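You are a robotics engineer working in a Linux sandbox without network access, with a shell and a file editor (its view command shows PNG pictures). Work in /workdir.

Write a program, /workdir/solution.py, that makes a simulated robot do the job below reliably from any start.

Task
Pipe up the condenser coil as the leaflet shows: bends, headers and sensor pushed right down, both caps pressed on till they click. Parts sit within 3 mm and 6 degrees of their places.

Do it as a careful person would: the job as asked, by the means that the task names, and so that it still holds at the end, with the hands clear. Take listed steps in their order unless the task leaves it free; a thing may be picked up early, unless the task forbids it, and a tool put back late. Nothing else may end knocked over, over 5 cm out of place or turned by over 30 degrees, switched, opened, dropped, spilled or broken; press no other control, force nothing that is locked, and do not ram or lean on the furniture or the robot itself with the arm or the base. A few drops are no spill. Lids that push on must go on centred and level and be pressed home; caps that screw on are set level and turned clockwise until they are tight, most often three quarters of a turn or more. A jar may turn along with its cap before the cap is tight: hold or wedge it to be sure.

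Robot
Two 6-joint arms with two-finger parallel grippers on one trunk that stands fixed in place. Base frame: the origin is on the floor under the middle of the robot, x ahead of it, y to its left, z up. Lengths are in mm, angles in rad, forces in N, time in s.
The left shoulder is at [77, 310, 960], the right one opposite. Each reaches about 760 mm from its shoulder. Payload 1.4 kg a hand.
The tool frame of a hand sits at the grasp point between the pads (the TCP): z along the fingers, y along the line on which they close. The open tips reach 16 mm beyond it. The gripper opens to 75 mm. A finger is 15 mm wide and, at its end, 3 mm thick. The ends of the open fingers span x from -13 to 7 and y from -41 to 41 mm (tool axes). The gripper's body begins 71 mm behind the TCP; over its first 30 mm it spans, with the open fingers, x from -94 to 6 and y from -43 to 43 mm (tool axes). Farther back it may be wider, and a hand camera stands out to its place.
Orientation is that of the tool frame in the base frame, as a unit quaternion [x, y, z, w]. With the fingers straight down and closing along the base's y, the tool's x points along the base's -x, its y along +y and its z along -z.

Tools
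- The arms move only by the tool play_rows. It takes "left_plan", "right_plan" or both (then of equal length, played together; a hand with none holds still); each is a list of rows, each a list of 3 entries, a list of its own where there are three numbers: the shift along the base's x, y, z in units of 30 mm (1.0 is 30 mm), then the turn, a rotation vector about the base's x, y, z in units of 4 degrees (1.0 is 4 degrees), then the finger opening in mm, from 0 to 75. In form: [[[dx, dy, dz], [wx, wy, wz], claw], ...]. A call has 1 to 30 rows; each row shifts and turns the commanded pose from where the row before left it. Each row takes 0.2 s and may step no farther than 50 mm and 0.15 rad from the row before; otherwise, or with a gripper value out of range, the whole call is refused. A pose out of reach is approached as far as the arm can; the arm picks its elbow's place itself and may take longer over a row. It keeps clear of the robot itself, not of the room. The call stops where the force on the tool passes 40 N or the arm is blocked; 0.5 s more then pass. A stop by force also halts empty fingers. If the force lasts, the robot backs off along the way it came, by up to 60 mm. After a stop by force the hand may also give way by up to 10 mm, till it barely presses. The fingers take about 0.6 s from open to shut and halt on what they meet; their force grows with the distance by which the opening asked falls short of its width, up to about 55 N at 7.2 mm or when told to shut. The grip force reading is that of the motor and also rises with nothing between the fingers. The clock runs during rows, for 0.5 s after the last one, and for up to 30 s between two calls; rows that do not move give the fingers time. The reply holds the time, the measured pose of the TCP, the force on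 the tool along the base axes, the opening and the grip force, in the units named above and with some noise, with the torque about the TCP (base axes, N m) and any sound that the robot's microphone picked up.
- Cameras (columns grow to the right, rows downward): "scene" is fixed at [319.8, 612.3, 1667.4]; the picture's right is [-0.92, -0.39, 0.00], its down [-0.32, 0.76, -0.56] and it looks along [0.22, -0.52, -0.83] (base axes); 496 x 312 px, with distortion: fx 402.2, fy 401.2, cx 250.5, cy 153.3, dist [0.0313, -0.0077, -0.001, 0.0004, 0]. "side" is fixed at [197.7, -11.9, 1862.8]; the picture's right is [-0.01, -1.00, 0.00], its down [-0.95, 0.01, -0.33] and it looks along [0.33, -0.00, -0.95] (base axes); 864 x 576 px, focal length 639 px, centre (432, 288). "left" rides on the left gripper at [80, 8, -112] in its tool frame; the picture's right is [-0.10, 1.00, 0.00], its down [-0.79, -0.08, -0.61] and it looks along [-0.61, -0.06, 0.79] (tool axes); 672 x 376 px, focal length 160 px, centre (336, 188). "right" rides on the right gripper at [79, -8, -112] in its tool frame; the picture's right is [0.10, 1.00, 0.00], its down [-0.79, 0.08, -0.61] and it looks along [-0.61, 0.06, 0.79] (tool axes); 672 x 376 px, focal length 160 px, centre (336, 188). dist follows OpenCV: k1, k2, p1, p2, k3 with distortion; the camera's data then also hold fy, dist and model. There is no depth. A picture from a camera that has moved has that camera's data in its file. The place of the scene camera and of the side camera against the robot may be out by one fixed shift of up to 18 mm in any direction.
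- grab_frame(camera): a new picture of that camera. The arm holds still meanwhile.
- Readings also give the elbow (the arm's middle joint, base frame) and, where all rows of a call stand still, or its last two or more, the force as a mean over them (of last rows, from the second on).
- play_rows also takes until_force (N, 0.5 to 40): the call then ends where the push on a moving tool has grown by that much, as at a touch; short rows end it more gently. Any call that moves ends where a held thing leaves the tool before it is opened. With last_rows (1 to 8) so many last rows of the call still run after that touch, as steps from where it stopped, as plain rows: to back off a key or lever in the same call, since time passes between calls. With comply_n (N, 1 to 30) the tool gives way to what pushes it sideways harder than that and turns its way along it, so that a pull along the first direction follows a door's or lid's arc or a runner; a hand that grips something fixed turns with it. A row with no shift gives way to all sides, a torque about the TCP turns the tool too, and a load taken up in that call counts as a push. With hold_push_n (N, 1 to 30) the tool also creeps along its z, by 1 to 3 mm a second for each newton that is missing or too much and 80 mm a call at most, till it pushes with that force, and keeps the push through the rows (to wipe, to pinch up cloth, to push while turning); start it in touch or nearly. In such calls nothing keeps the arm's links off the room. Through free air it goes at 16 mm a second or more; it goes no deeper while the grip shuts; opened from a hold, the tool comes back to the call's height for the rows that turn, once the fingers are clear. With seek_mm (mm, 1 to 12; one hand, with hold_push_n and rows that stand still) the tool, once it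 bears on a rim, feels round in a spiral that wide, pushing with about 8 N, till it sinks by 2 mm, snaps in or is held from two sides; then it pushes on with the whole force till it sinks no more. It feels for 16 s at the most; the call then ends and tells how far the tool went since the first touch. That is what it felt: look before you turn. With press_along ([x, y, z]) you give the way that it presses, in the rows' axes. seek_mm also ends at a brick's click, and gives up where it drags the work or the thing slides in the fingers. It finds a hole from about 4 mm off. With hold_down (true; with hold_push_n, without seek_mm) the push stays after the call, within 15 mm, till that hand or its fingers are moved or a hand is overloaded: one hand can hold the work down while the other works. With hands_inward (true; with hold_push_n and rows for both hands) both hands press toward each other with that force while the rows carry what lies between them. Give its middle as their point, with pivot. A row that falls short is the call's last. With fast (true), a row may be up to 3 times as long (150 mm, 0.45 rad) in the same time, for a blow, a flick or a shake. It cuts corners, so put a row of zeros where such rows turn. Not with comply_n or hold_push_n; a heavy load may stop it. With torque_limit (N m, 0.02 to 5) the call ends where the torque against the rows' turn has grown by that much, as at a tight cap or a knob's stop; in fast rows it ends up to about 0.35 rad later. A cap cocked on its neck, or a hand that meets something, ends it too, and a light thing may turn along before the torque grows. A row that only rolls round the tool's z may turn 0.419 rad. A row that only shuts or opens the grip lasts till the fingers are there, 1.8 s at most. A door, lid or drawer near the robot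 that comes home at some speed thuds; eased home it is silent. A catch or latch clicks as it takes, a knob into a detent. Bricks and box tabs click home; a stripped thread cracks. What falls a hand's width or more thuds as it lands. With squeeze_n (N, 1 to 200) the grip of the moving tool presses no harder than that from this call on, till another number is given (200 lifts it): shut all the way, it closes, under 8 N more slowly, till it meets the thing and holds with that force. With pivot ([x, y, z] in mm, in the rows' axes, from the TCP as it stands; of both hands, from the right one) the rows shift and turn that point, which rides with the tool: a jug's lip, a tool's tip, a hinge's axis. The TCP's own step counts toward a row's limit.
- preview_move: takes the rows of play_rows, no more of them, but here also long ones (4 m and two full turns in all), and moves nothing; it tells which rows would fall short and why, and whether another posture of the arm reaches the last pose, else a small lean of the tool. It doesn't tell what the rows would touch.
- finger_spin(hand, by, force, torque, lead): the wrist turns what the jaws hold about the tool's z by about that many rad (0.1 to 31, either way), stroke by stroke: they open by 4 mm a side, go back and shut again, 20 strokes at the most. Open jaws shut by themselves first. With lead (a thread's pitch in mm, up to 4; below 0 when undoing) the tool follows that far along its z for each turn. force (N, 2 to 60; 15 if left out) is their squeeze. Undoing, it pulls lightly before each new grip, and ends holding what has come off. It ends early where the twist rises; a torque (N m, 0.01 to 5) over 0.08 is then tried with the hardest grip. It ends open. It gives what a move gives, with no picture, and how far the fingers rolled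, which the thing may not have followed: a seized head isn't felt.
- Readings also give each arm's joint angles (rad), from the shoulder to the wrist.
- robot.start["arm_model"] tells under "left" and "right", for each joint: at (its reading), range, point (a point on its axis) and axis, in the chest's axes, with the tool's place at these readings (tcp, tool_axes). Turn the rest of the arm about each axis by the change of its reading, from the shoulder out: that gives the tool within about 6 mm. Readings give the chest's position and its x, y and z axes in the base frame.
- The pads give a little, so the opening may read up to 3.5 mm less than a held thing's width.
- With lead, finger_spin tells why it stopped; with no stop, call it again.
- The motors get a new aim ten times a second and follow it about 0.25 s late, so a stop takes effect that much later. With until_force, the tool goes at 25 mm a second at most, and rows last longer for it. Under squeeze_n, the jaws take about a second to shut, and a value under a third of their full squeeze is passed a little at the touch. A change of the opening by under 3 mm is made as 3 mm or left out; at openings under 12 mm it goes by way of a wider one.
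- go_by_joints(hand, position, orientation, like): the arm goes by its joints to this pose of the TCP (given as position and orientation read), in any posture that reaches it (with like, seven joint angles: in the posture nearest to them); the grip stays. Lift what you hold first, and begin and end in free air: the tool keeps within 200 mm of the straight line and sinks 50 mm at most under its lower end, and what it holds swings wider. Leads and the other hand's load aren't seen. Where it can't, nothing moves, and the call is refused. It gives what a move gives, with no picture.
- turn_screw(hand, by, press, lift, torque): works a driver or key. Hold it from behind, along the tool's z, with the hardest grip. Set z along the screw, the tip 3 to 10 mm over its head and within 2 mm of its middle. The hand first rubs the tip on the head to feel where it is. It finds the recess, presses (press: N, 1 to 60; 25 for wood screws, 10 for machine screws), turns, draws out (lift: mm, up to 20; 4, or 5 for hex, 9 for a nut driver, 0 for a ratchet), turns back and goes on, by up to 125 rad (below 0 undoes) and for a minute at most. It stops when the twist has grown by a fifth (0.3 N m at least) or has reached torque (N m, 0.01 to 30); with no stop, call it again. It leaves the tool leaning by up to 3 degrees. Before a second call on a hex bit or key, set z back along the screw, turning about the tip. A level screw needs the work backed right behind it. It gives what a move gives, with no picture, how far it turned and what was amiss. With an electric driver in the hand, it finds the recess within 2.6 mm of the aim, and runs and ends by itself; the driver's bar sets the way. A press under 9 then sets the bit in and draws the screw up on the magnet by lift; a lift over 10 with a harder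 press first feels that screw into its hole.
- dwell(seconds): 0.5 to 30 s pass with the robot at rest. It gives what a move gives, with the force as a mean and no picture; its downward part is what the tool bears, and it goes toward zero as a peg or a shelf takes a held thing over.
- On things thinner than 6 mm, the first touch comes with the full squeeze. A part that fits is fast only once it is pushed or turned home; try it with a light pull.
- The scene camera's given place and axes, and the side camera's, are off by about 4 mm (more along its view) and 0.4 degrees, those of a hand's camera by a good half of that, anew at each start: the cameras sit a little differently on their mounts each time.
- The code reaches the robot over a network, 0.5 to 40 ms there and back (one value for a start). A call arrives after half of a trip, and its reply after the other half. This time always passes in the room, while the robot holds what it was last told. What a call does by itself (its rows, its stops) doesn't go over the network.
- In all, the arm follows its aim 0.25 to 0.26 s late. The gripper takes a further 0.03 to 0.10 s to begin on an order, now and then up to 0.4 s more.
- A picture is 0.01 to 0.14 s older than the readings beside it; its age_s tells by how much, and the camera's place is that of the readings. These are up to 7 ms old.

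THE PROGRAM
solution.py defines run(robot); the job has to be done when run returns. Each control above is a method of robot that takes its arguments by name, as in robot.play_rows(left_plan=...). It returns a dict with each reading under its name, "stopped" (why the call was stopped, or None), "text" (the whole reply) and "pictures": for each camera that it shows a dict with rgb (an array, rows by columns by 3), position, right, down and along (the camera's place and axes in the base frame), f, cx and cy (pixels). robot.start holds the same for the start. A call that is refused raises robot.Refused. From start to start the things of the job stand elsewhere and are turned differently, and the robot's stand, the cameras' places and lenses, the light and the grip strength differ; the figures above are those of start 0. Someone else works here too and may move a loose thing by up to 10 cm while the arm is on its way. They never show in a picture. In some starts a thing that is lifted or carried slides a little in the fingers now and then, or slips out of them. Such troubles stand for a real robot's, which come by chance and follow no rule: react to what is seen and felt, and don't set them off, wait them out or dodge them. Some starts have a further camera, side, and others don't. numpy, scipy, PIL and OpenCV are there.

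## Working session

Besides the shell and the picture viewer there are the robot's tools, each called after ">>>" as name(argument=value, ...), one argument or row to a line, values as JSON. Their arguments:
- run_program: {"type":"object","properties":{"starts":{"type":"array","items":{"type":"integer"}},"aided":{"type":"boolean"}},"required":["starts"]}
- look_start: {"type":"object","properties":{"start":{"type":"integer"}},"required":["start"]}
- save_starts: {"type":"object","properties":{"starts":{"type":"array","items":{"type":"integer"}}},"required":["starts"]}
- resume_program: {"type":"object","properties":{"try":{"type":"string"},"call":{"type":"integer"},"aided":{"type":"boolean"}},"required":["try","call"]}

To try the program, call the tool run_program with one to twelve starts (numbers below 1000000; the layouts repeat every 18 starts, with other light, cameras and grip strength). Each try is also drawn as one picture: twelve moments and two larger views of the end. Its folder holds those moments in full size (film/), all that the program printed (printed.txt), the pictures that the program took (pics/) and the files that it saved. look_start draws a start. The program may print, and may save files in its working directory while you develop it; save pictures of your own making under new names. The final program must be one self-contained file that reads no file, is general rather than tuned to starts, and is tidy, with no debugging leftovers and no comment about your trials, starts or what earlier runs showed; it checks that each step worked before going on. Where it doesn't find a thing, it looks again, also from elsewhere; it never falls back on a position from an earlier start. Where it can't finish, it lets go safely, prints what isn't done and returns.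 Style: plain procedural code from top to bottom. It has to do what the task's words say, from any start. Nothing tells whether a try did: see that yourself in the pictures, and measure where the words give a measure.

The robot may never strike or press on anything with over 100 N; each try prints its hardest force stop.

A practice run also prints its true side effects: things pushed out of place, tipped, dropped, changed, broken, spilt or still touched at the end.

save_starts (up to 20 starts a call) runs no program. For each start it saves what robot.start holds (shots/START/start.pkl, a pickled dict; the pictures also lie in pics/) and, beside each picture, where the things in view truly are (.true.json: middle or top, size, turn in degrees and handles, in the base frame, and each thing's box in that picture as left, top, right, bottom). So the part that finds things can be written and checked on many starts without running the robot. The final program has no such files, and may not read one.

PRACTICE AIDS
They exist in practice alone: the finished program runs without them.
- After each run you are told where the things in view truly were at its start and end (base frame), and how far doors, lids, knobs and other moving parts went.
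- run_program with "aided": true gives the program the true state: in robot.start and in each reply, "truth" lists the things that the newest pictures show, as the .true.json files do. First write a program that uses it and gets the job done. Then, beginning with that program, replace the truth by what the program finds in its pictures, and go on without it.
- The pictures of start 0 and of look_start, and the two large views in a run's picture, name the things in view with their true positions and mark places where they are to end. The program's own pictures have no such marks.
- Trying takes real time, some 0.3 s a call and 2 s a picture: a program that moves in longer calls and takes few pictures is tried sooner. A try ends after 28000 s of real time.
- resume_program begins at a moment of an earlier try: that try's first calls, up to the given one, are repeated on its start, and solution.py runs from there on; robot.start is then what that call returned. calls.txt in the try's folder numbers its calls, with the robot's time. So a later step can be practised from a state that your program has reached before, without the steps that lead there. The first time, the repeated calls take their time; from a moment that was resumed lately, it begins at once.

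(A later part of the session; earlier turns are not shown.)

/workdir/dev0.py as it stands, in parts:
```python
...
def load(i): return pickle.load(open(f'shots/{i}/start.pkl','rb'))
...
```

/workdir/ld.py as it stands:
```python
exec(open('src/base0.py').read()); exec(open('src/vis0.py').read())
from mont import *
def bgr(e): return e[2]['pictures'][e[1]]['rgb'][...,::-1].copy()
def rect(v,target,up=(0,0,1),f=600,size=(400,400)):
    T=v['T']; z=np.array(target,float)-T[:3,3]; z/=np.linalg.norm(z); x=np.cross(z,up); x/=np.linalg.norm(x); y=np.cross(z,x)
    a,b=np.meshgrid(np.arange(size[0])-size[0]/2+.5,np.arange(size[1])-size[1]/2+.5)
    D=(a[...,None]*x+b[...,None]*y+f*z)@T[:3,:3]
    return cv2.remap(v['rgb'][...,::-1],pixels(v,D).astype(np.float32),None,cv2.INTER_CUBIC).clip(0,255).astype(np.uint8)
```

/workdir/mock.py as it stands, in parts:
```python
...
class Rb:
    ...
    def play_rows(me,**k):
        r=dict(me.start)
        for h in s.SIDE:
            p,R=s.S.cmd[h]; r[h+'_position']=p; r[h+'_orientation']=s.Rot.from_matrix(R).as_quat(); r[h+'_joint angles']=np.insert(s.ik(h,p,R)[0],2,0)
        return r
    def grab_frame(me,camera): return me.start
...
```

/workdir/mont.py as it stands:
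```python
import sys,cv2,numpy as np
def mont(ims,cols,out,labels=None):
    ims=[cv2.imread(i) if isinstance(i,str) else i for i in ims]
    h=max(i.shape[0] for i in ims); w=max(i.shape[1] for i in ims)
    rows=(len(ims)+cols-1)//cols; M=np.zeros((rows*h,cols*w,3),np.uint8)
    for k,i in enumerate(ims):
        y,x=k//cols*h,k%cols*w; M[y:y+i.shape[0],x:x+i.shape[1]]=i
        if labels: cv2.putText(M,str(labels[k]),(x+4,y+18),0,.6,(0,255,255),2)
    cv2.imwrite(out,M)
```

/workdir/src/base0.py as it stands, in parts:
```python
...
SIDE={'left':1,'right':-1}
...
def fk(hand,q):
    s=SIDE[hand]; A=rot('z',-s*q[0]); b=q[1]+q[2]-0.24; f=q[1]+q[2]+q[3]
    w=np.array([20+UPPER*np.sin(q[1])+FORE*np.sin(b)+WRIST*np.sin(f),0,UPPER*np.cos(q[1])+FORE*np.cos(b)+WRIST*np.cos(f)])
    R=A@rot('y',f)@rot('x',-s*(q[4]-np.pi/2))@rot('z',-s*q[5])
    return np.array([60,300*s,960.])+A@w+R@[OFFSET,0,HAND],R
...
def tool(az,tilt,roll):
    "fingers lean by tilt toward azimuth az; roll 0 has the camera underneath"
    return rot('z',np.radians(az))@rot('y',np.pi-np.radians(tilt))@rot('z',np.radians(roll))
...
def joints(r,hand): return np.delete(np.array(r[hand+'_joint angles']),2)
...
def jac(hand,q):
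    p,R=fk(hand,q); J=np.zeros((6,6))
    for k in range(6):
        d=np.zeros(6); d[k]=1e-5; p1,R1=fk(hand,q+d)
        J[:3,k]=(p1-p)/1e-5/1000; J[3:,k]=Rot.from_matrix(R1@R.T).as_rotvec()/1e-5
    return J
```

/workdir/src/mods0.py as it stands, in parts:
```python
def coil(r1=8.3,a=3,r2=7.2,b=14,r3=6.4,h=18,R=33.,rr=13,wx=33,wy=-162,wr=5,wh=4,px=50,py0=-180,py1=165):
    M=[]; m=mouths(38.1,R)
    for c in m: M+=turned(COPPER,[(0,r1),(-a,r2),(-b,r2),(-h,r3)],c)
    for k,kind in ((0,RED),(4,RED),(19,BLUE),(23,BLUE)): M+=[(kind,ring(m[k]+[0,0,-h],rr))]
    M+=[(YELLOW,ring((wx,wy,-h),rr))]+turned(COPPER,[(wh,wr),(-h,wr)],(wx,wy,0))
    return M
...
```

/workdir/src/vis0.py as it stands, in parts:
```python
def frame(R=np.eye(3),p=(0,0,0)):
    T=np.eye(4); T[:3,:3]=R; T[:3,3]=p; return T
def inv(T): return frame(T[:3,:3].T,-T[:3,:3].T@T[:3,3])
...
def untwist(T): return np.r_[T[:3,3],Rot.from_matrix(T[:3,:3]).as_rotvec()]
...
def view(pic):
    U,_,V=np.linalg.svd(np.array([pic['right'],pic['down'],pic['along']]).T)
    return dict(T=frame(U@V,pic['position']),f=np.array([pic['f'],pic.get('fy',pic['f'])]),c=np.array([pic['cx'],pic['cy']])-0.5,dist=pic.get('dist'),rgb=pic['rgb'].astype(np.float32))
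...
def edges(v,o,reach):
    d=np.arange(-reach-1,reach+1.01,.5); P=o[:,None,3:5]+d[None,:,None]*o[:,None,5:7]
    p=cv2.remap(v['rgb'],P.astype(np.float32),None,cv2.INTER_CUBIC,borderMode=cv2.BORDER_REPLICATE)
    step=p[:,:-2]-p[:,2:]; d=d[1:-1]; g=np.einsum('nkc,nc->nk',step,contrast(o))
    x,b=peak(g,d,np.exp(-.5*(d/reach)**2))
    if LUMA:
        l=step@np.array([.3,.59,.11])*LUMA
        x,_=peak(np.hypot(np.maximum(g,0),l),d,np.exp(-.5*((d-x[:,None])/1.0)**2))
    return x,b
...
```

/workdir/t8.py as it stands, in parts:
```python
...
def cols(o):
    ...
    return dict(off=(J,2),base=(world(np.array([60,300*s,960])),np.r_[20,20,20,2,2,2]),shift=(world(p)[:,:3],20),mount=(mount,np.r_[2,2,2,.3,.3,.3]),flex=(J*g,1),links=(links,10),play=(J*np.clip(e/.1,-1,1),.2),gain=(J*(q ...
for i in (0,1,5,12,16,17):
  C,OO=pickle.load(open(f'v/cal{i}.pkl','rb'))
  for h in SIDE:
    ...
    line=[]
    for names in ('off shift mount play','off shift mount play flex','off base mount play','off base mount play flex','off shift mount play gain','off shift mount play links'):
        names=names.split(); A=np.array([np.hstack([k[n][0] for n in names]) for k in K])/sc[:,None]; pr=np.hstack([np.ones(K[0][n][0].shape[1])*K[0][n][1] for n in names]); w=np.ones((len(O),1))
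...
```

```bash
cd /workdir && cat > t9.py <<'EOF'
s=open('t8.py').read(); exec(s[:s.index('for i in (0')])
np.set_printoptions(precision=2)
names='off base mount play flex'.split(); X=[]; sc=np.r_[.4,.4,.4,[np.radians(.15)]*3]; D=[]
for i in (0,1,5,12,16,17):
  C,OO=pickle.load(open(f'v/cal{i}.pkl','rb'))
  for h in SIDE:
    O=[o for o in OO if o['h']==h]; K=[cols(o) for o in O]
    y=np.array([untwist(inv(o['Tt'])@C@inv(o['T'])@o['Tt']) for o in O])
    A=np.array([np.hstack([k[n][0] for n in names]) for k in K])/sc[:,None]; pr=np.hstack([np.ones(K[0][n][0].shape[1])*K[0][n][1] for n in names]); D.append((A,y/sc))
mu=np.zeros(len(pr))
for em in range(25):
    X=[];V=[];Rs=[]
    for A,y in D:
        w=np.ones((len(y),1))
        for it in range(6):
            B=(A*w[...,None]).reshape(-1,len(pr)); H=B.T@B+np.diag(pr**-2.); x=np.linalg.solve(H,B.T@(y*w).ravel()+mu/pr**2); r=y-A@x; w=1/np.sqrt(1+(r**2).mean(1,keepdims=True)/2)
        X.append(x); V.append(np.diag(np.linalg.inv(H))); Rs.append(r)
    X=np.array(X); mu[18:]=X.mean(0)[18:]; pr=np.sqrt(((X-mu)**2).mean(0)+np.mean(V,0))
for k,n in enumerate(['off','base','mount','play','flex']): print(n,mu[6*k:6*k+6],pr[6*k:6*k+6],X.mean(0)[6*k:6*k+6])
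print(np.median(abs(np.vstack(Rs)),0)*1.48*sc*[1,1,1,57,57,57]); print(X[:,:18])
EOF
python3 t9.py
```

```text
off [0. 0. 0. 0. 0. 0.] [0.35 0.22 0.75 1.35 1.27 1.82] [ 0.02  0.06  0.68  0.29 -0.08  1.04]
base [0. 0. 0. 0. 0. 0.] [10.34 12.63  2.04  0.25  1.08  0.34] [-2.19 -4.96 -0.73  0.15 -1.06  0.07]
mount [0. 0. 0. 0. 0. 0.] [2.07 1.48 1.33 0.19 0.14 0.21] [-0.21  0.54  0.32  0.06  0.04 -0.01]
play [-0.15 -0.04 -0.01 -0.01 -0.02 -0.03] [0.01 0.   0.   0.   0.01 0.01] [-0.15 -0.04 -0.01 -0.01 -0.02 -0.03]
flex [ 0.    0.14 -0.14  0.54  1.53  0.04] [1.   0.01 0.02 0.05 0.11 0.99] [ 0.    0.14 -0.14  0.54  1.53  0.04]
[0.33 0.36 0.28 0.09 0.09 0.06]
[[ -0.13  -0.02   0.96   0.74  -0.86   0.95  -0.24   7.43   0.07  -0.04  -1.08   0.13  -2.31   1.02   0.91  -0.26   0.07  -0.06]
 [  0.16   0.11   0.74   1.1    0.38   2.48   1.11   2.98  -2.33   0.11  -1.19   0.14   3.53   1.87  -0.93   0.24   0.08  -0.05]
 [  0.13   0.09   0.98  -2.06   1.33  -0.09 -24.    -2.96   2.41  -0.01  -1.16  -0.13  -0.48  -0.47  -1.49   0.33  -0.12   0.02]
 [  0.47   0.38   0.55   0.95   2.42   1.71 -11.16  -1.73  -1.45   0.24  -1.19   0.44  -3.02   1.12   0.61   0.01  -0.3   -0.02]
 [ -0.48  -0.15   0.61   0.03  -1.06  -0.08 -11.35  10.54   1.64   0.39  -0.77   0.45  -1.7   -2.54   2.17   0.07   0.07   0.11]
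 [  0.22  -0.     0.49   1.34  -0.55   1.86  -0.15   7.16  -3.39   0.3   -0.72   0.19  -0.89   1.62   0.92  -0.04   0.14  -0.05]
 [ -0.01  -0.1    0.68   1.99  -1.07   1.67   5.7   -1.51  -0.67   0.38  -0.97   0.02   1.57   0.92   1.67   0.05   0.06  -0.06]
 [ -0.09  -0.08   0.86  -1.43  -0.12   1.4   -7.81  -5.34  -0.54   0.23  -0.98  -0.09   2.85   0.27   0.22   0.08  -0.01   0.  ]
 [  0.03   0.22   0.39  -1.79  -1.15  -2.18  -3.8   -9.95   1.67   0.3   -1.13  -0.02   1.82  -0.16  -1.26  -0.17   0.08   0.04]
 [ -0.38  -0.04   0.29   0.03  -2.1   -0.22   1.77 -14.44  -1.86   0.24  -0.77  -0.35  -1.69  -0.82  -1.59   0.27   0.16   0.03]
 [  0.11   0.25   0.4    0.86   1.52   1.1    6.29 -25.14  -2.56  -0.09  -1.31  -0.09  -1.83   2.3    1.3    0.2    0.18  -0.12]
 [  0.2    0.08   1.26   1.75   0.34   3.88  17.34 -26.5   -1.76  -0.19  -1.4    0.18  -0.34   1.29   1.31  -0.11   0.02  -0.  ]]
```

```bash
cd /workdir && python3 - <<'EOF'
exec(open('ld.py').read())
K=np.array([80,80,80,10,10,10.])
for i in (0,17):
    C,O=pickle.load(open(f'v/cal{i}.pkl','rb'))
    a=np.degrees([o['qc']-o['q'] for o in O]); b=np.degrees([-jac(o['h'],o['q']).T@o['F']/K for o in O])
    print(i,(a-b).mean(0),(a-b).std(0),a.std(0),(a*b).sum(0)/(b*b).sum(0))
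L=pickle.load(open('runs/005_start0/log.pkl','rb'))
print(L[3][4]['text']); print({k:v for k,v in L[3][2].items() if k!='pictures'}); print({k:v for k,v in L[3][2]['pictures']['left'].items() if k!='rgb'})
for i in (0,1,5,12):
  L=pickle.load(open(f'runs/005_start{i}/log.pkl','rb'))
  for h in SIDE:
    M=[inv(frame(*fk(h,joints(e[4],h))[::-1]))@view(e[2]['pictures'][h])['T'] for e in L[1:] if e[1]==h]
    print(i,h,np.mean([m[:3,3] for m in M],0),np.degrees(np.mean([untwist(m)[3:] for m in M],0)),np.std([m[:3,3] for m in M],0))
EOF
```

```text
0 [ 0.11 -0.13  0.16  0.58 -0.04  0.09] [0.32 1.19 0.72 4.63 1.07 0.57] [0.3  0.98 0.83 0.61 0.47 0.48] [ 0.33 -0.78  0.63  0.02 -0.03  0.38]
17 [ 0.02  0.01 -0.06  0.58 -0.08  0.06] [0.28 1.1  0.49 4.32 1.06 0.59] [0.29 0.94 0.73 0.56 0.46 0.46] [ 0.52 -0.53  0.84 -0.03 -0.05  0.28]
time: 15.1
left_position: [526.7, 6.2, 948.6]
left_orientation: [-0.554, 0.67, -0.382, 0.313]
left_contact_force: [1.0, -1.2, 0.2]
left_mean force: [3.02, -0.87, -0.17]
left_torque: [0.02, 0.05, -0.05]
left_width: 15.1
left_finger_force: 0.1
left_joint angles: [0.588, 0.403, 0.0, 1.946, -0.206, 1.906, 1.784]
left_elbow: [163.3, 230.9, 1203.1]
right_position: [299.3, -401.8, 1009.8]
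right_orientation: [-0.003, 1.0, -0.003, 0.003]
right_contact_force: [-1.7, 0.7, -1.1]
right_mean force: [-2.06, 0.53, -1.09]
right_torque: [-0.03, -0.04, 0.02]
right_width: 75.0
right_finger_force: 0.0
right_joint angles: [-0.342, 0.106, 0.0, 1.592, 1.433, 1.574, -0.347]
right_elbow: [105.1, -316.0, 1222.1]
left joints allow a turn about the tool's z of: [3.84, -0.175]
chest position: [-0.0, -0.1, 960.0]
chest axes: [[1.0, 0.0, 0.0], [0.0, 1.0, 0.0], [0.0, 0.0, 1.0]]
{'stopped': None, 'text': 'taken', 'taken': ''}
{'position': array([412.8, -52.8, 999.1]), 'right': array([-0.48,  0.19, -0.86]), 'down': array([-0.33,  0.87,  0.38]), 'along': array([ 0.81,  0.46, -0.36]), 'f': 160.5, 'cx': 336.0, 'cy': 188.0, 'age_s': 0.115}
0 left [  79.74    7.63 -111.78] [-28.46 -31.33  91.68] [0.28 0.25 0.26]
0 right [  79.36   -8.08 -111.68] [-30.57 -27.65  81.08] [0.55 0.42 0.25]
1 left [  79.61    7.78 -111.72] [-28.43 -31.31  91.73] [0.32 0.23 0.23]
1 right [  79.45   -7.45 -111.84] [-30.58 -27.67  81.07] [0.38 0.59 0.25]
5 left [  79.58    7.62 -111.88] [-28.45 -31.37  91.8 ] [0.34 0.3  0.27]
5 right [  79.25   -7.88 -111.58] [-30.59 -27.75  81.11] [0.46 0.54 0.23]
12 left [  79.61    7.91 -111.64] [-28.47 -31.45  91.73] [0.29 0.35 0.21]
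12 right [  79.56   -7.29 -112.29] [-30.52 -27.73  81.03] [0.66 0.46 0.26]
```

```bash
mkdir -p /workdir/p && cd /workdir/p && cat > a_head.py <<'EOF'
"""Pipe up the condenser coil: bends, headers, caps and sensor, in the leaflet's order.

Lengths are in mm and poses are 4x4 matrices. Everything is reckoned in a world frame that is tied to the
coil: each hand picture that shows the coil also refines a model of how that arm differs from its readings.
"""
from types import SimpleNamespace

import cv2
import numpy as np
from scipy.spatial.transform import Rotation

S = SimpleNamespace()  # the robot, its last readings, the arms' state and the things found


# ---------------------------------------------------------------- poses

def frame(R=np.eye(3), p=(0, 0, 0)):
    T = np.eye(4)
    T[:3, :3], T[:3, 3] = R, p
    return T


def turn(axis, angle):
    c, s = np.cos(angle), np.sin(angle)
    rows = {'x': [[1, 0, 0], [0, c, -s], [0, s, c]], 'y': [[c, 0, s], [0, 1, 0], [-s, 0, c]],
            'z': [[c, -s, 0], [s, c, 0], [0, 0, 1]]}
    return np.array(rows[axis])


def at(x, y, z, yaw=0):
    return frame(turn('z', np.radians(yaw)), (x, y, z))


def up(z):
    return frame(p=(0, 0, z))


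def inv(T):
    return frame(T[:3, :3].T, -T[:3, :3].T @ T[:3, 3])


def carry(T, X):
    return np.asarray(X, float) @ T[:3, :3].T + T[:3, 3]


def twist(v):
    return frame(Rotation.from_rotvec(v[3:]).as_matrix(), v[:3])


def untwist(T):
    return np.r_[T[:3, 3], Rotation.from_matrix(T[:3, :3]).as_rotvec()]


def adjoint(T):
    """Turns a small twist in the axes of T into the same motion in the axes that T is given in."""
    R = T[:3, :3]
    return np.block([[R, np.cross(T[:3, 3], R.T).T], [np.zeros((3, 3)), R]])


def spread(*sigma):
    """Covariance of a pose from three lengths and three angles in degrees."""
    return np.diag(np.r_[sigma[:3], np.radians(sigma[3:])] ** 2)


def yaw_of(T):
    return np.degrees(np.arctan2(T[1, 0], T[0, 0]))


def lean_of(T):
    return np.degrees(np.arccos(np.clip(T[2, 2], -1, 1)))


EOF
cat > b_shapes.py <<'EOF'
# ---------------------------------------------------------------- shapes: lists of (colour, corners of a convex piece)

GREY, COPPER, RED, BLUE, YELLOW, BLACK, SLATE, HIDDEN = range(8)
COLOUR = np.array([[150, 150, 146], [150, 98, 58], [165, 42, 42], [45, 95, 175], [190, 175, 30],
                   [50, 50, 50], [75, 90, 110], [60, 60, 60]], float)
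TABLE, MOUTH = 740.0, 855.0  # heights of the table and of the coil's tube mouths
PITCH, ROW, PLATE = 38.1, 33.0, -17.7
MOUTHS = np.array([[(1 - row) * ROW, (3.75 - col - (row == 1) / 2) * PITCH, 0] for row in range(3) for col in range(8)])
WELL = np.array([32.8, -163.5, 5.5])
RINGS = [(RED, MOUTHS[0]), (RED, MOUTHS[4]), (BLUE, MOUTHS[19]), (BLUE, MOUTHS[23]), (YELLOW, WELL * [1, 1, 0])]


def ring(centre, radius, axis=(0, 0, 1), n=28):
    axis = np.array(axis, float)
    u = np.cross(axis, [0, 1, 0] if abs(axis[1]) < 0.9 else [1, 0, 0])
    u /= np.linalg.norm(u)
    t = np.arange(n) * 2 * np.pi / n
    return np.add(centre, 1.004 * radius * (np.outer(np.cos(t), u) + np.outer(np.sin(t), np.cross(axis, u))))


def loft(colour, sections):
    return [(colour, np.vstack(pair)) for pair in zip(sections, sections[1:])]


def turned(colour, profile, origin=(0, 0, 0), axis=(0, 0, 1)):
    return loft(colour, [ring(np.add(origin, np.multiply(axis, z)), r, axis) for z, r in profile])


def box(colour, low, high):
    return [(colour, np.array([[x, y, z] for x in (low[0], high[0]) for y in (low[1], high[1])
                               for z in (low[2], high[2])], float))]


def moved(shape, T):
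    return [(colour, carry(T, X)) for colour, X in shape]


def coil_shape():
    shape = [(colour, ring(centre + [0, 0, PLATE], 13.3)) for colour, centre in RINGS]
    for centre in MOUTHS:
        shape += turned(COPPER, [(0, 8.9), (-3, 7.15), (-13.4, 7.15), (PLATE, 6.2)], centre)
    return shape + turned(COPPER, [(0, 5.5), (PLATE - WELL[2], 5.5)], WELL)


def bend_shape():
    r, half, straight = 6.35, PITCH / 2, 17.6
    arc = [ring((half * np.cos(a), 0, straight + half * np.sin(a)), r, (-np.sin(a), 0, np.cos(a)))
           for a in np.linspace(0, np.pi, 13)]
    return loft(COPPER, [ring((half, 0, 0), r)] + arc + [ring((-half, 0, 0), r)])


def header_shape(colour, r, stub):
    shape = turned(COPPER, [(60, stub), (75, stub), (96, stub)])
    for s in (1, -1):
        shape += turned(COPPER, [(0, 6.35), (15, 6.35), (35, 6.35), (60, 6.35)], (s * 2 * PITCH, 0, 0))
        for paint, stations in ((COPPER, (0, 13, 25.5)), (colour, (25.5, 40, 55.5)), (COPPER, (55.5, 72, 89))):
            shape += turned(paint, [(s * x, r) for x in stations], (0, 0, 60), (1, 0, 0))
    return shape


FINGER = np.array([[16, 3, -8, 3.5, 3], [0, 4.4, -21, 5.6, 5.5], [-28, 6, -43, 14, 10], [-52, 7, -69, 24, 16],
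                   [-60, 7, -94, 26, 16]])  # z, front x, back x, thickness at the front and at the back


def gripper_shape(opening):
    y = opening / 2
    shape = box(HIDDEN, (-94, -43, -90), (6, 43, -60)) + box(HIDDEN, (-100, -y - 30, -62), (6, y + 30, -51))
    for s in (1, -1):
        shape += loft(BLACK, [np.array([[f, s * y, z], [f, s * (y + t), z], [b, s * (y + u), z], [b, s * y, z]])
                              for z, f, b, t, u in FINGER[:4]])
    return shape + turned(HIDDEN, [(-85, 30), (-150, 30)], (-44, 0, 0))


COIL = coil_shape()
COIL_BODY = box(GREY, (-52, -182, TABLE - MOUTH), (52, 170, PLATE)) + box(GREY, (-65, -210, TABLE - MOUTH), (65, 200, -90))
SHAPES = {
    'bend': bend_shape(),
    'inlet header': header_shape(RED, 9.5, 7.9),
    'outlet header': header_shape(BLUE, 7.94, 6.35),
    'red cap': turned(RED, [(0, 11), (18, 10)]),
    'blue cap': turned(BLUE, [(0, 9), (18, 8)]),
    'sensor': (turned(GREY, [(0, 3), (24, 3)]) + turned(YELLOW, [(24, 8), (45, 8), (46, 7)])
               + turned(BLACK, [(46, 5), (54, 5)])),
}


EOF
cat > c_vision.py <<'EOF'
# ---------------------------------------------------------------- fitting shapes to pictures

def view(picture):
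    U, _, V = np.linalg.svd(np.array([picture['right'], picture['down'], picture['along']]).T)
    return SimpleNamespace(T=frame(U @ V, picture['position']), rgb=picture['rgb'].astype(np.float32), blind=[],
                           f=np.array([picture['f'], picture.get('fy', picture['f'])]), dist=picture.get('dist'),
                           c=np.array([picture['cx'], picture['cy']]) - 0.5)


def pixels(v, X):
    """Where points given in the camera's axes appear in its picture."""
    x = X[..., :2] / np.maximum(X[..., 2:], 1.0)
    if v.dist is not None:
        k1, k2, p1, p2, k3 = v.dist
        a, b, r = x[..., 0], x[..., 1], np.minimum((x * x).sum(-1), 2)
        g = 1 + k1 * r + k2 * r ** 2 + k3 * r ** 3
        x = np.stack([a * g + 2 * p1 * a * b + p2 * (r + 2 * a * a), b * g + p1 * (r + 2 * b * b) + 2 * p2 * a * b], -1)
    return x * v.f + v.c


def sample(image, uv):
    flat = uv.reshape(-1, uv.shape[-2], 2).astype(np.float32)
    parts = [cv2.remap(image, flat[k:k + 30000], None, cv2.INTER_LINEAR, borderMode=cv2.BORDER_REPLICATE)
             for k in range(0, len(flat), 30000)]
    return np.concatenate(parts).reshape(uv.shape[:-1] + image.shape[2:])


def paint(v, shape, T, others, fine):
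    """A map of the colour expected at each pixel (plus 16 on the shape itself), and the shape's piece outlines."""
    h, w = v.rgb.shape[:2]
    W, pieces = inv(v.T), []
    for own, group, A in ((1, shape, W @ T), (0, [*others, *v.blind], W)):
        for colour, X in group:
            C = carry(A, X)
            uv = pixels(v, C)
            if C[:, 2].min() < 12 or (uv.max(0) < 0).any() or (uv.min(0) > (w, h)).any():
                continue
            k = cv2.convexHull(uv.astype(np.float32), returnPoints=False)[:, 0]
            flat = np.ptp(X[:, 2]) < 1e-6
            pieces.append((np.linalg.norm(C.mean(0)) + 1000 * flat, own, colour, X[k], uv[k]))
    pieces.sort(key=lambda piece: -piece[0])
    label = np.zeros((h * fine, w * fine), np.uint8)
    for _, own, colour, _, uv in pieces:
        cv2.fillConvexPoly(label, np.round(((uv + 0.5) * fine - 0.5) * 16).astype(np.int32), colour + 16 * own, 8, 4)
    return label, [piece[2:] for piece in pieces if piece[1] and piece[2] != GREY]


def outline(v, shape, T, others=(), fine=3):
    """Visible edge points, one to a pixel: rows of point (3), pixel (2), normal (2), colour inside and outside."""
    label, hulls = paint(v, shape, T, others, fine)
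    rows = [np.zeros((0, 8))]
    for colour, X, uv in hulls:
        side = np.roll(uv, -1, 0) - uv
        length = np.hypot(*side.T) + 1e-9
        run = np.r_[0, np.cumsum(length)]
        t = np.arange(0.5, run[-1], 1.0)
        k = np.searchsorted(run, t) - 1
        a = ((t - run[k]) / length[k])[:, None]
        rows.append(np.c_[X[k] * (1 - a) + np.roll(X, -1, 0)[k] * a, uv[k] + side[k] * a,
                          side[k, 1] / length[k], -side[k, 0] / length[k], np.full(len(k), colour)])
    o = np.vstack(rows)
    o = o[((o[:, 3:5] > 4) & (o[:, 3:5] < np.array(v.rgb.shape[1::-1]) - 5)).all(1)]
    steps = np.array([-1.6, -0.6, 0.7, 1.5, 2.3])[:, None, None]
    across = ((o[:, 3:5] + steps * o[:, 5:7] + 0.5) * fine).astype(int)
    seen = label[across[..., 1], across[..., 0]]
    beyond = seen[2] % 16
    clean = (seen[:2] == o[:, 7] + 16).all(0) & (seen[2:] % 16 == beyond).all(0) & (beyond != o[:, 7]) & (beyond != HIDDEN)
    return np.c_[o, beyond][clean]


def contrast(o):
    """The change of hue expected across each edge point, or of brightness where the hue is alike."""
    step = COLOUR[o[:, 7].astype(int)] - COLOUR[o[:, 8].astype(int)]
    hue = step - step.mean(1, keepdims=True)
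    size = np.linalg.norm(hue, axis=1, keepdims=True)
    return np.where(size > 35, hue / np.maximum(size, 1), np.sign(step.mean(1, keepdims=True)) / 4)


def edges(v, o, reach):
    """How far along its normal each edge point truly lies, and how strong the edge is there."""
    d = np.arange(-reach - 1, reach + 1.01, 0.5)
    spots = (o[:, None, 3:5] + d[:, None] * o[:, None, 5:7]).astype(np.float32)
    profile = cv2.remap(v.rgb, spots, None, cv2.INTER_CUBIC, borderMode=cv2.BORDER_REPLICATE)
    g = np.einsum('nkc,nc->nk', profile[:, :-2] - profile[:, 2:], contrast(o))
    k = np.argmax(g[:, 1:-1] * np.exp(-0.5 * (d[2:-2] / reach) ** 2), 1) + 1
    a, b, c = (g[np.arange(len(g)), k + step] for step in (-1, 0, 1))
    return d[k + 1] + 0.25 * np.clip((a - c) / np.minimum(a - 2 * b + c, -1e-6), -2, 2), b


def edge_motion(v, T, o):
    """How each edge point moves along its normal with a twist of the shape, and with a swelling of the outline."""
    A = inv(v.T) @ T
    C, n = carry(A, o[:, :3]), o[:, 5:7] * v.f
    g = np.c_[n / C[:, 2:], -(n * C[:, :2]).sum(1) / C[:, 2] ** 2] @ A[:3, :3]
    return np.c_[g, np.cross(o[:, :3], g), np.ones(len(o))]


def fit(views, shape, T, cov, reaches=(4, 3, 2, 1.5, 1.5), others=(), expected=None):
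    """Refine a pose from its outlines. cov is the doubt about the expected pose (T if none), in the shape's axes."""
    expected = T if expected is None else expected
    prior = np.zeros((7, 7))
    prior[:6, :6], prior[6, 6] = np.linalg.inv(cov), 1 / 0.15 ** 2
    for reach in reaches:
        seen = [(v, o) for v, o in ((v, outline(v, shape, T, others)) for v in views) if len(o)]
        if not seen:
            return SimpleNamespace(T=expected, cov=cov, score=0.0, count=0, points=0)
        d, strength = np.hstack([edges(v, o, reach) for v, o in seen])
        J = np.vstack([edge_motion(v, T, o) for v, o in seen])
        x, x0 = np.zeros(7), np.r_[untwist(inv(T) @ expected), 0]
        for _ in range(5):
            w = np.clip((strength - 2) / 8, 0, 1) / (1 + ((d - J @ x) / (reach / 5)) ** 2) * 2 / reach ** 2
            H = J.T @ (J * w[:, None]) + prior
            x = np.linalg.solve(H, J.T @ (w * d) + prior @ x0)
        T = T @ twist(x[:6])
    good = (abs(d - J @ x) < 0.6) & (strength > 4)
    return SimpleNamespace(T=T, cov=np.linalg.inv(H)[:6, :6], score=good.mean(), count=good.sum(), points=len(good))


def grid(span, step):
    axes = [np.arange(-(s // step), s // step + 1) * step for s in span]
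    return np.stack(np.meshgrid(*axes), -1).reshape(-1, len(span))


def search(v, shape, T, cov, span, step=2, others=(), tries=3):
    """Fit a shape that may lie as far as span from T along each of its axes."""
    o = outline(v, shape, T, others)
    if len(o) < 10:
        return fit([v], shape, T, cov, others=others)
    o = o[::max(1, len(o) // 200)]
    shifts, soft, n = grid(span, step), cv2.GaussianBlur(v.rgb, (0, 0), 1.5), 1.5 * o[:, 5:7]
    uv = pixels(v, carry(inv(v.T) @ T, o[:, :3] + shifts[:, None]))
    merit = np.clip(((sample(soft, uv - n) - sample(soft, uv + n)) * contrast(o)).sum(2), -20, 20).mean(1)
    fits = []
    for _ in range(tries):
        best = shifts[merit.argmax()]
        merit[np.linalg.norm(shifts - best, axis=1) < 2.5 * step] = -99
        fits.append(fit([v], shape, T @ frame(p=best), cov, (4, 3, 3, 2, 1.5, 1.5), others, T))
    return max(fits, key=lambda f: f.count * f.score)


def hue(rgb):
    return 3 * (rgb - rgb.mean(-1, keepdims=True)) / (rgb.sum(-1, keepdims=True) + 30)


def likeness(v):
    """For each pixel and each colour up to YELLOW, how much the pixel looks like it (0 to 1)."""
    if not hasattr(v, 'like'):
        h = cv2.GaussianBlur(hue(v.rgb), (0, 0), 0.6)
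        h -= np.median(h[::4, ::4].reshape(-1, 3), 0)
        size, ideal = np.linalg.norm(h, axis=-1, keepdims=True), hue(COLOUR[COPPER:BLACK])
        full = np.linalg.norm(ideal, axis=1)
        angle = np.arccos(np.clip(h @ ideal.T / (size + 1e-6) / full, -1, 1))
        like = np.clip(size / full * 2.5 - 0.3, 0, 1) * np.exp(-0.5 * (angle / 0.27) ** 2)
        v.like = np.dstack([1 - like.max(-1), like]).astype(np.float32)
    return v.like


def spot_coil(v, centre, span, yaws):
    """A rough pose of the coil, from where its mouths and its five coloured rings match the picture."""
    marks = [(COPPER, m + [0, 0, -5]) for m in MOUTHS] + [(GREY, m + [0, PITCH / 2, -12]) for m in MOUTHS]
    marks += [(colour, p) for colour, c in RINGS for p in ring(c + [0, 0, PLATE], 10.5, n=10)]
    colours, points = np.array([m[0] for m in marks]), np.array([m[1] for m in marks])
    places, found = centre + grid(span, 3), []
    for yaw in yaws:
        uv = pixels(v, carry(inv(v.T), places[:, None] + carry(at(0, 0, 0, yaw), points)))
        merit = sum(sample(np.ascontiguousarray(likeness(v)[..., c]), uv[:, colours == c]).sum(1) for c in set(colours))
        found.append((merit.max(), at(*places[merit.argmax()], yaw)))
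    return max(found, key=lambda f: f[0])[1]


EOF
cat > d_arm.py <<'EOF'
# ---------------------------------------------------------------- the arms

SIDE = {'left': 1, 'right': -1}
UPPER, FORE, WRIST, HAND, OFFSET = 264.0, 252.2, 73.85, 166.45, 43.85
LOW = np.array([-2.583, -1.535, 0.24, -1.535, 0.035, -2.059])
HIGH = np.array([3.019, 2.059, 3.054, 1.535, 3.106, 2.059])
STIFFNESS = np.array([80, 80, 80, 10, 10, 10]) * 1000.0  # N mm per rad
FRICTION = np.radians([0.35, 0.75, 0.8, 0.5, 0.4, 0.5])  # how far a joint trails its command
PLAY = np.radians([0.15, 0.04, 0.01, 0.01, 0.02, 0.03])  # how far a link trails its motor
FLEX = np.radians([0, 0.14, -0.14, 0.54, 1.53, 0]) / 1000  # how far a link sags, per N mm of a 1 kg hand
# The unknowns of an arm: joint offsets, the pose of its base and the pose of its camera on the hand.
USUAL = np.r_[np.radians([0, 0, 0.7, 0, 0, 0]), 0, 0, 0, np.radians([0, -1.05, 0]), np.zeros(6)]
DOUBT = np.r_[np.radians([0.5, 0.4, 0.5, 1.5, 1.5, 2]), 14, 14, 3, np.radians([0.3, 0.3, 0.4]),
              2, 1.7, 1.5, np.radians([0.2, 0.2, 0.2])]
SCATTER = spread(0.4, 0.4, 0.35, 0.1, 0.1, 0.08)  # what the model leaves unexplained, at the tool


def shoulder(hand):
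    return np.array([60, 300 * SIDE[hand], 960.0])


def forward(hand, q):
    s, pitch = SIDE[hand], q[1] + q[2] + q[3]
    slopes, links = np.array([q[1], q[1] + q[2] - 0.24, pitch]), np.array([UPPER, FORE, WRIST])
    A = turn('z', -s * q[0])
    R = A @ turn('y', pitch) @ turn('x', -s * (q[4] - np.pi / 2)) @ turn('z', -s * q[5])
    return frame(R, shoulder(hand) + A @ [20 + links @ np.sin(slopes), 0, links @ np.cos(slopes)] + R @ [OFFSET, 0, HAND])


def inverse(hand, T):
    """Joint angles for one pose or many, and the margin left to the arm's limits (mm or degrees)."""
    s, R = SIDE[hand], T[..., :3, :3]
    w = T[..., :3, 3] - R @ [OFFSET, 0, HAND] - shoulder(hand)
    bearing = np.arctan2(w[..., 1], w[..., 0])
    c, n = np.cos(bearing)[..., None], np.sin(bearing)[..., None]
    ahead, aside = c * R[..., 0, :] + n * R[..., 1, :], c * R[..., 1, :] - n * R[..., 0, :]
    pitch = np.arctan2(ahead[..., 2], R[..., 2, 2]) % (2 * np.pi)
    r, h = np.hypot(w[..., 0], w[..., 1]) - 20 - WRIST * np.sin(pitch), w[..., 2] - WRIST * np.cos(pitch)
    elbow = np.arccos(np.clip((r * r + h * h - UPPER ** 2 - FORE ** 2) / (2 * UPPER * FORE), -1, 1))
    lift = np.arctan2(r, h) - np.arctan2(FORE * np.sin(elbow), UPPER + FORE * np.cos(elbow))
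    q = np.stack([-s * bearing, lift, elbow + 0.24, pitch - lift - elbow - 0.24,
                  np.pi / 2 + s * np.arcsin(np.clip(aside[..., 2], -1, 1)), -s * np.arctan2(aside[..., 0], aside[..., 1])], -1)
    room = np.degrees(np.minimum(q - LOW, HIGH - q))[..., [0, 1, 3, 4, 5]].min(-1)
    return q, np.minimum(UPPER + FORE - np.hypot(r, h), room)


def jacobian(hand, q):
    """The tool's twist, in its own axes, for each joint."""
    back = inv(forward(hand, q))
    return np.array([untwist(back @ forward(hand, q + step)) for step in 1e-5 * np.eye(6)]).T / 1e-5


def torques(hand, q, force, point=(0, 0, 0)):
    """The joint torques of a force (base axes) at a point of the tool."""
    force = forward(hand, q)[:3, :3].T @ force
    return jacobian(hand, q).T @ np.r_[force, np.cross(point, force)]


def pointing(x, y, z, bearing, tilt, roll=0):
    """A tool pose whose fingers lean from straight down towards a bearing; at roll 0 the camera is underneath."""
    return frame(turn('z', np.radians(bearing)) @ turn('y', np.radians(180 - tilt)) @ turn('z', np.radians(roll)), (x, y, z))


def read_pose(hand):
    q = np.delete(np.array(S.reading[hand + '_joint angles']), 2)
    return frame(forward(hand, q)[:3, :3], S.reading[hand + '_position'])


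def set_up_arm(hand):
    T = read_pose(hand)
    q = inverse(hand, T)[0]
    S.arms[hand] = SimpleNamespace(
        q=q, command=T, opening=75.0, held=None, model=USUAL.copy(), cov=np.diag(DOUBT ** 2), drift=np.eye(4),
        mount=inv(T) @ view(S.reading['pictures'][hand]).T, slack=np.zeros(6))


def base_error(hand):
    pivot = frame(p=shoulder(hand))
    return pivot @ twist(S.arms[hand].model[6:12]) @ inv(pivot)


def joint_error(hand, q):
    arm = S.arms[hand]
    return arm.model[:6] + FLEX * torques(hand, q, [0, 0, -9.81], (-44, 0, -120)) - PLAY * arm.slack


def tool_pose(hand, q=None):
    """Where the tool truly is at these joint readings."""
    q = S.arms[hand].q if q is None else q
    return base_error(hand) @ forward(hand, q + joint_error(hand, q)) @ S.arms[hand].drift


def camera_mount(hand):
    return S.arms[hand].mount @ twist(S.arms[hand].model[12:])


def joints_for(hand, T):
    """The joint readings at which the tool truly is at T."""
    q = inverse(hand, inv(base_error(hand)) @ T @ inv(S.arms[hand].drift))[0]
    return q - joint_error(hand, q - joint_error(hand, q))


def margin(hand, T):
    return inverse(hand, inv(base_error(hand)) @ T)[1]


def take_reading(reading):
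    S.reading = reading
    for hand, arm in S.arms.items():
        q = inverse(hand, read_pose(hand))[0]
        arm.slack = np.clip(arm.slack + (q - arm.q) / PLAY, -1, 1)
        arm.q = q


def commanded(hand):
    return inverse(hand, S.arms[hand].command)[0]


def play(hand, joints, opening=None, **options):
    """Command these joint angles, one row each. Returns why the call was stopped, if it was."""
    arm = S.arms[hand]
    arm.opening = arm.opening if opening is None else float(opening)
    for first in range(0, len(joints), 30):
        rows = []
        for q in joints[first:first + 30]:
            T = forward(hand, q)
            spin = Rotation.from_matrix(T[:3, :3] @ arm.command[:3, :3].T).as_rotvec(degrees=True)
            rows.append([((T[:3, 3] - arm.command[:3, 3]) / 30).tolist(), (spin / 4).tolist(), arm.opening])
            arm.command = T
        take_reading(S.robot.play_rows(**{hand + '_plan': rows}, **options))
        if S.reading['stopped']:
            arm.command = read_pose(hand)
            return S.reading['stopped']
    return None


def steps(hand, q0, q1, length=30, angle=0.11):
    """Joint angles from q0 to q1, so close that no row moves or turns the tool by more than is given."""
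    count = 1
    while True:
        way = np.linspace(q0, q1, count + 1)
        poses = [forward(hand, q) for q in way]
        moves = np.array([untwist(inv(a) @ b) for a, b in zip(poses, poses[1:])])
        excess = max(np.linalg.norm(moves[:, :3], axis=1).max() / length, np.linalg.norm(moves[:, 3:], axis=1).max() / angle)
        if excess <= 1:
            return list(way[1:])
        count = max(count + 1, int(count * excess))


def look(hand):
    """A picture from a hand's camera. If it shows the coil, its pose and the arm's model are corrected by that."""
    arm = S.arms[hand]
    v = view(S.robot.grab_frame(camera=hand)['pictures'][hand])
    arm.q = inverse(hand, v.T @ inv(arm.mount))[0]
    arm.drift = np.eye(4)
    place_view(hand, v)
    mount = camera_mount(hand)
    A = np.hstack([jacobian(hand, arm.q), adjoint(inv(tool_pose(hand)) @ frame(p=shoulder(hand))), adjoint(mount)])
    to_coil = -adjoint(inv(S.coil) @ tool_pose(hand))
    A = to_coil @ A
    cov = A @ arm.cov @ A.T + to_coil @ SCATTER @ to_coil.T
    others = standing() + held_shape(hand, v.T)
    if np.trace(cov[:3, :3]) > 6 ** 2:
        start = spot_coil(v, S.coil[:3, 3], (48, 48, 24), [yaw_of(S.coil)])
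        found = fit([v], COIL, start, cov, (6, 5, 4, 3, 2, 2, 1.5, 1.5), others, S.coil)
    else:
        found = fit([v], COIL, S.coil, cov, (3, 2, 1.5, 1.5), others)
    v.anchored = found.score > 0.55 and found.count > 100
    if v.anchored:
        gain = arm.cov @ A.T @ np.linalg.inv(cov)
        arm.model = arm.model + gain @ untwist(inv(S.coil) @ found.T)
        arm.cov = arm.cov - gain @ (cov - found.cov) @ gain.T
        arm.drift = inv(tool_pose(hand)) @ S.coil @ inv(found.T) @ v.T @ inv(camera_mount(hand))
        place_view(hand, v)
    return v


def place_view(hand, v):
    T = tool_pose(hand)
    v.T, v.blind = T @ camera_mount(hand), moved(gripper_shape(S.reading[hand + '_width']), T)


def standing(skip=None):
    """The pieces of all parts that are not in a hand, in the world's axes."""
    return [piece for part in S.parts if part is not skip and part.T is not None for piece in moved(part.shape, part.T)]


def held_shape(hand, camera):
    part = S.arms[hand].held
    return moved(part.shape, camera @ part.grip) if part else []


EOF
cat > e_move.py <<'EOF'
# ---------------------------------------------------------------- moving without touching

CORNER, CELL, CELLS = np.array([100, -750]), 2.0, (450, 750)
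GAPS = (0, 2, 4, 6, 8, 12)


def gripper_points(opening):
    """Points on the fingers, the body and the camera, in the tool's axes."""
    points = []
    for z in np.r_[16:-20:-4, -20:-61:-8]:
        front, back, t, u = (np.interp(-z, -FINGER[:, 0], column) for column in FINGER[:, 1:].T)
        for a in np.linspace(0, 1, int((front - back) / 8) + 2):
            points += [[front + (back - front) * a, s * (opening / 2 + y), z] for y in (0, t + (u - t) * a) for s in (1, -1)]
    points += [[x, y, z] for x in np.linspace(-94, 6, 9) for y in np.linspace(-43, 43, 8) for z in (-68, -85)
               if z == -68 or x in (-94, 6) or abs(y) == 43]
    points += [p for z in (-105, -130, -160, -190) for p in ring((-44, 0, z), 30, n=12)]
    points += [[x, 0, z] for x in range(-10, 80, 10) for z in (-130, -120)]
    camera = np.array([[0, 1, 0], [-0.79, 0, -0.61], [-0.61, 0, 0.79]])
    points += [[80, 0, -112] + np.array([a, b, c]) @ camera for a in (-23, 0, 23) for b in (-15, 0, 15) for c in (-30, -15, 0)]
    return np.array(points)


def relief(skip=None):
    """Height maps of the table with all that is on it, grown by each of the GAPS."""
    heights = np.full(CELLS, TABLE, np.float32)
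    pieces = moved(COIL + COIL_BODY, S.coil) + S.fixtures + standing(skip)
    for _, X in sorted(pieces, key=lambda piece: piece[1][:, 2].max()):
        uv = ((X[:, :2] - CORNER)[:, ::-1] / CELL * 16).astype(np.int32)
        cv2.fillConvexPoly(heights, cv2.convexHull(uv), float(X[:, 2].max()), 8, 4)
    return [cv2.dilate(heights, cv2.getStructuringElement(cv2.MORPH_ELLIPSE, (gap + 1, gap + 1))) + gap for gap in GAPS]


def clearance(maps, poses, points):
    """For each tool pose, the widest of the GAPS that the points keep, or -5 if they touch."""
    W = np.einsum('nij,kj->nki', poses[:, :3, :3], points) + poses[:, None, :3, 3]
    i, j = np.moveaxis(np.clip(np.round((W[..., :2] - CORNER) / CELL).astype(int), 0, np.array(CELLS) - 1), -1, 0)
    gaps = np.full(len(poses), -5.0)
    for gap, heights in zip(GAPS, maps):
        gaps[(W[..., 2] > heights[i, j]).all(1)] = gap
    return gaps


def hand_points(hand):
    arm = S.arms[hand]
    load = [X[::4] for _, X in held_shape(hand, camera_mount(hand))]
    return np.vstack([gripper_points(max(arm.opening, S.reading[hand + '_width']))] + load)


def rest_pose(hand):
    return pointing(330, 370 * SIDE[hand], 1010, 0, 10)


def raised(hand, T, height):
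    """T lifted by that height, and drawn towards the shoulder as far as is needed to stay in reach."""
    inward = (shoulder(hand) - T[:3, 3]) * [1, 1, 0]
    options = np.array([frame(p=inward / np.linalg.norm(inward) * d + [0, 0, height]) @ T for d in range(0, 200, 10)])
    return options[np.argmax(margin(hand, options) > 3)]


def travel(hand, T, opening=None):
    """Take the tool to T through free air, by the lowest way that keeps clear of everything."""
    arm, maps = S.arms[hand], relief()
    points, here = hand_points(hand), tool_pose(hand)
    best = None
    for first, last in sorted(((a, b) for a in (0, 30, 70, 120, 200) for b in (0, 30, 70, 120, 200)), key=sum):
        stops = [raised(hand, pose, height) for pose, height in ((here, first), (T, last)) if height] + [T]
        way = [commanded(hand)]
        for stop in stops:
            way += steps(hand, way[-1], joints_for(hand, stop))
        error = base_error(hand), joint_error(hand, way[-1])
        fine = np.array([error[0] @ forward(hand, q + error[1]) for a, b in zip(way, way[1:]) for q in np.linspace(a, b, 5)[1:]])
        gaps = np.minimum(clearance(maps, fine, points), clearance(maps, up(-8) @ fine, points) + 6)
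        from_ends = np.minimum(*(np.linalg.norm(fine[:, :3, 3] - end[:3, 3], axis=1) for end in (here, T)))
        lack = np.maximum(np.minimum(from_ends / 3 - 5, 12) - gaps, 0).sum()
        if best is None or lack < best[0]:
            best = lack, way[1:]
        if lack == 0:
            break
    arm.drift = np.eye(4)
    return play(hand, eased(best[1]), opening)


def eased(way):
    """The same way with a gentle end."""
    return way if len(way) < 2 else way[:-1] + [0.4 * way[-2] + 0.6 * way[-1], 0.1 * way[-2] + 0.9 * way[-1], way[-1]]


def slide(hand, T, step=6, opening=None):
    """Take the tool straight to T, with each joint's command ahead of it by that joint's friction."""
    arm, here = S.arms[hand], tool_pose(hand)
    move = untwist(inv(here) @ T)
    count = int(max(np.linalg.norm(move[:3]) / step, np.linalg.norm(move[3:]) / 0.04)) + 1
    way, last, lead = [], arm.q, commanded(hand) - arm.q
    for k in range(1, count + 1):
        q = joints_for(hand, here @ twist(move * k / count))
        lead = np.clip(lead + 6 * (q - last), -FRICTION, FRICTION)
        way += steps(hand, way[-1] if way else commanded(hand), q + lead)
        last = q
    return play(hand, way, opening)


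EOF
cat > x_dev.py <<'EOF'
import pickle, time
np.set_printoptions(precision=2, suppress=True, linewidth=200)
LOG=[]
def deg(v): return np.r_[v[:3],np.degrees(v[3:])]
def keep(tag,v,**k):
    LOG.append(dict(tag=tag,T=v.T,rgb=v.rgb.astype(np.uint8),f=v.f,c=v.c,dist=v.dist,blind=v.blind,coil=S.coil,parts=[(p.kind,p.T) for p in S.parts],time=S.reading['time'],**k))
def dump(): pickle.dump(LOG,open('log.pkl','wb'))
def truth(name,near=None):
    t=[a for a in S.truth if name in a['name']]
    if near is not None: t=[min(t,key=lambda a:np.linalg.norm(np.array(a['centre'])-near))]
    return t
EOF
cd .. && python3 - <<'EOF'
import pickle,json
print(json.load(open('shots/0/pics/000_left.true.json'))['things'][:1])
EOF
```

```text
[{'name': 'copper coil bend', 'centre': [491.0, 237.0, 761.0], 'size': [51.0, 13.0, 43.0], 'yaw': -173.0, 'tilt': 0, 'foot_top_z': [740.0, 783.0], 'box': [264, 186, 272, 197]}]
```

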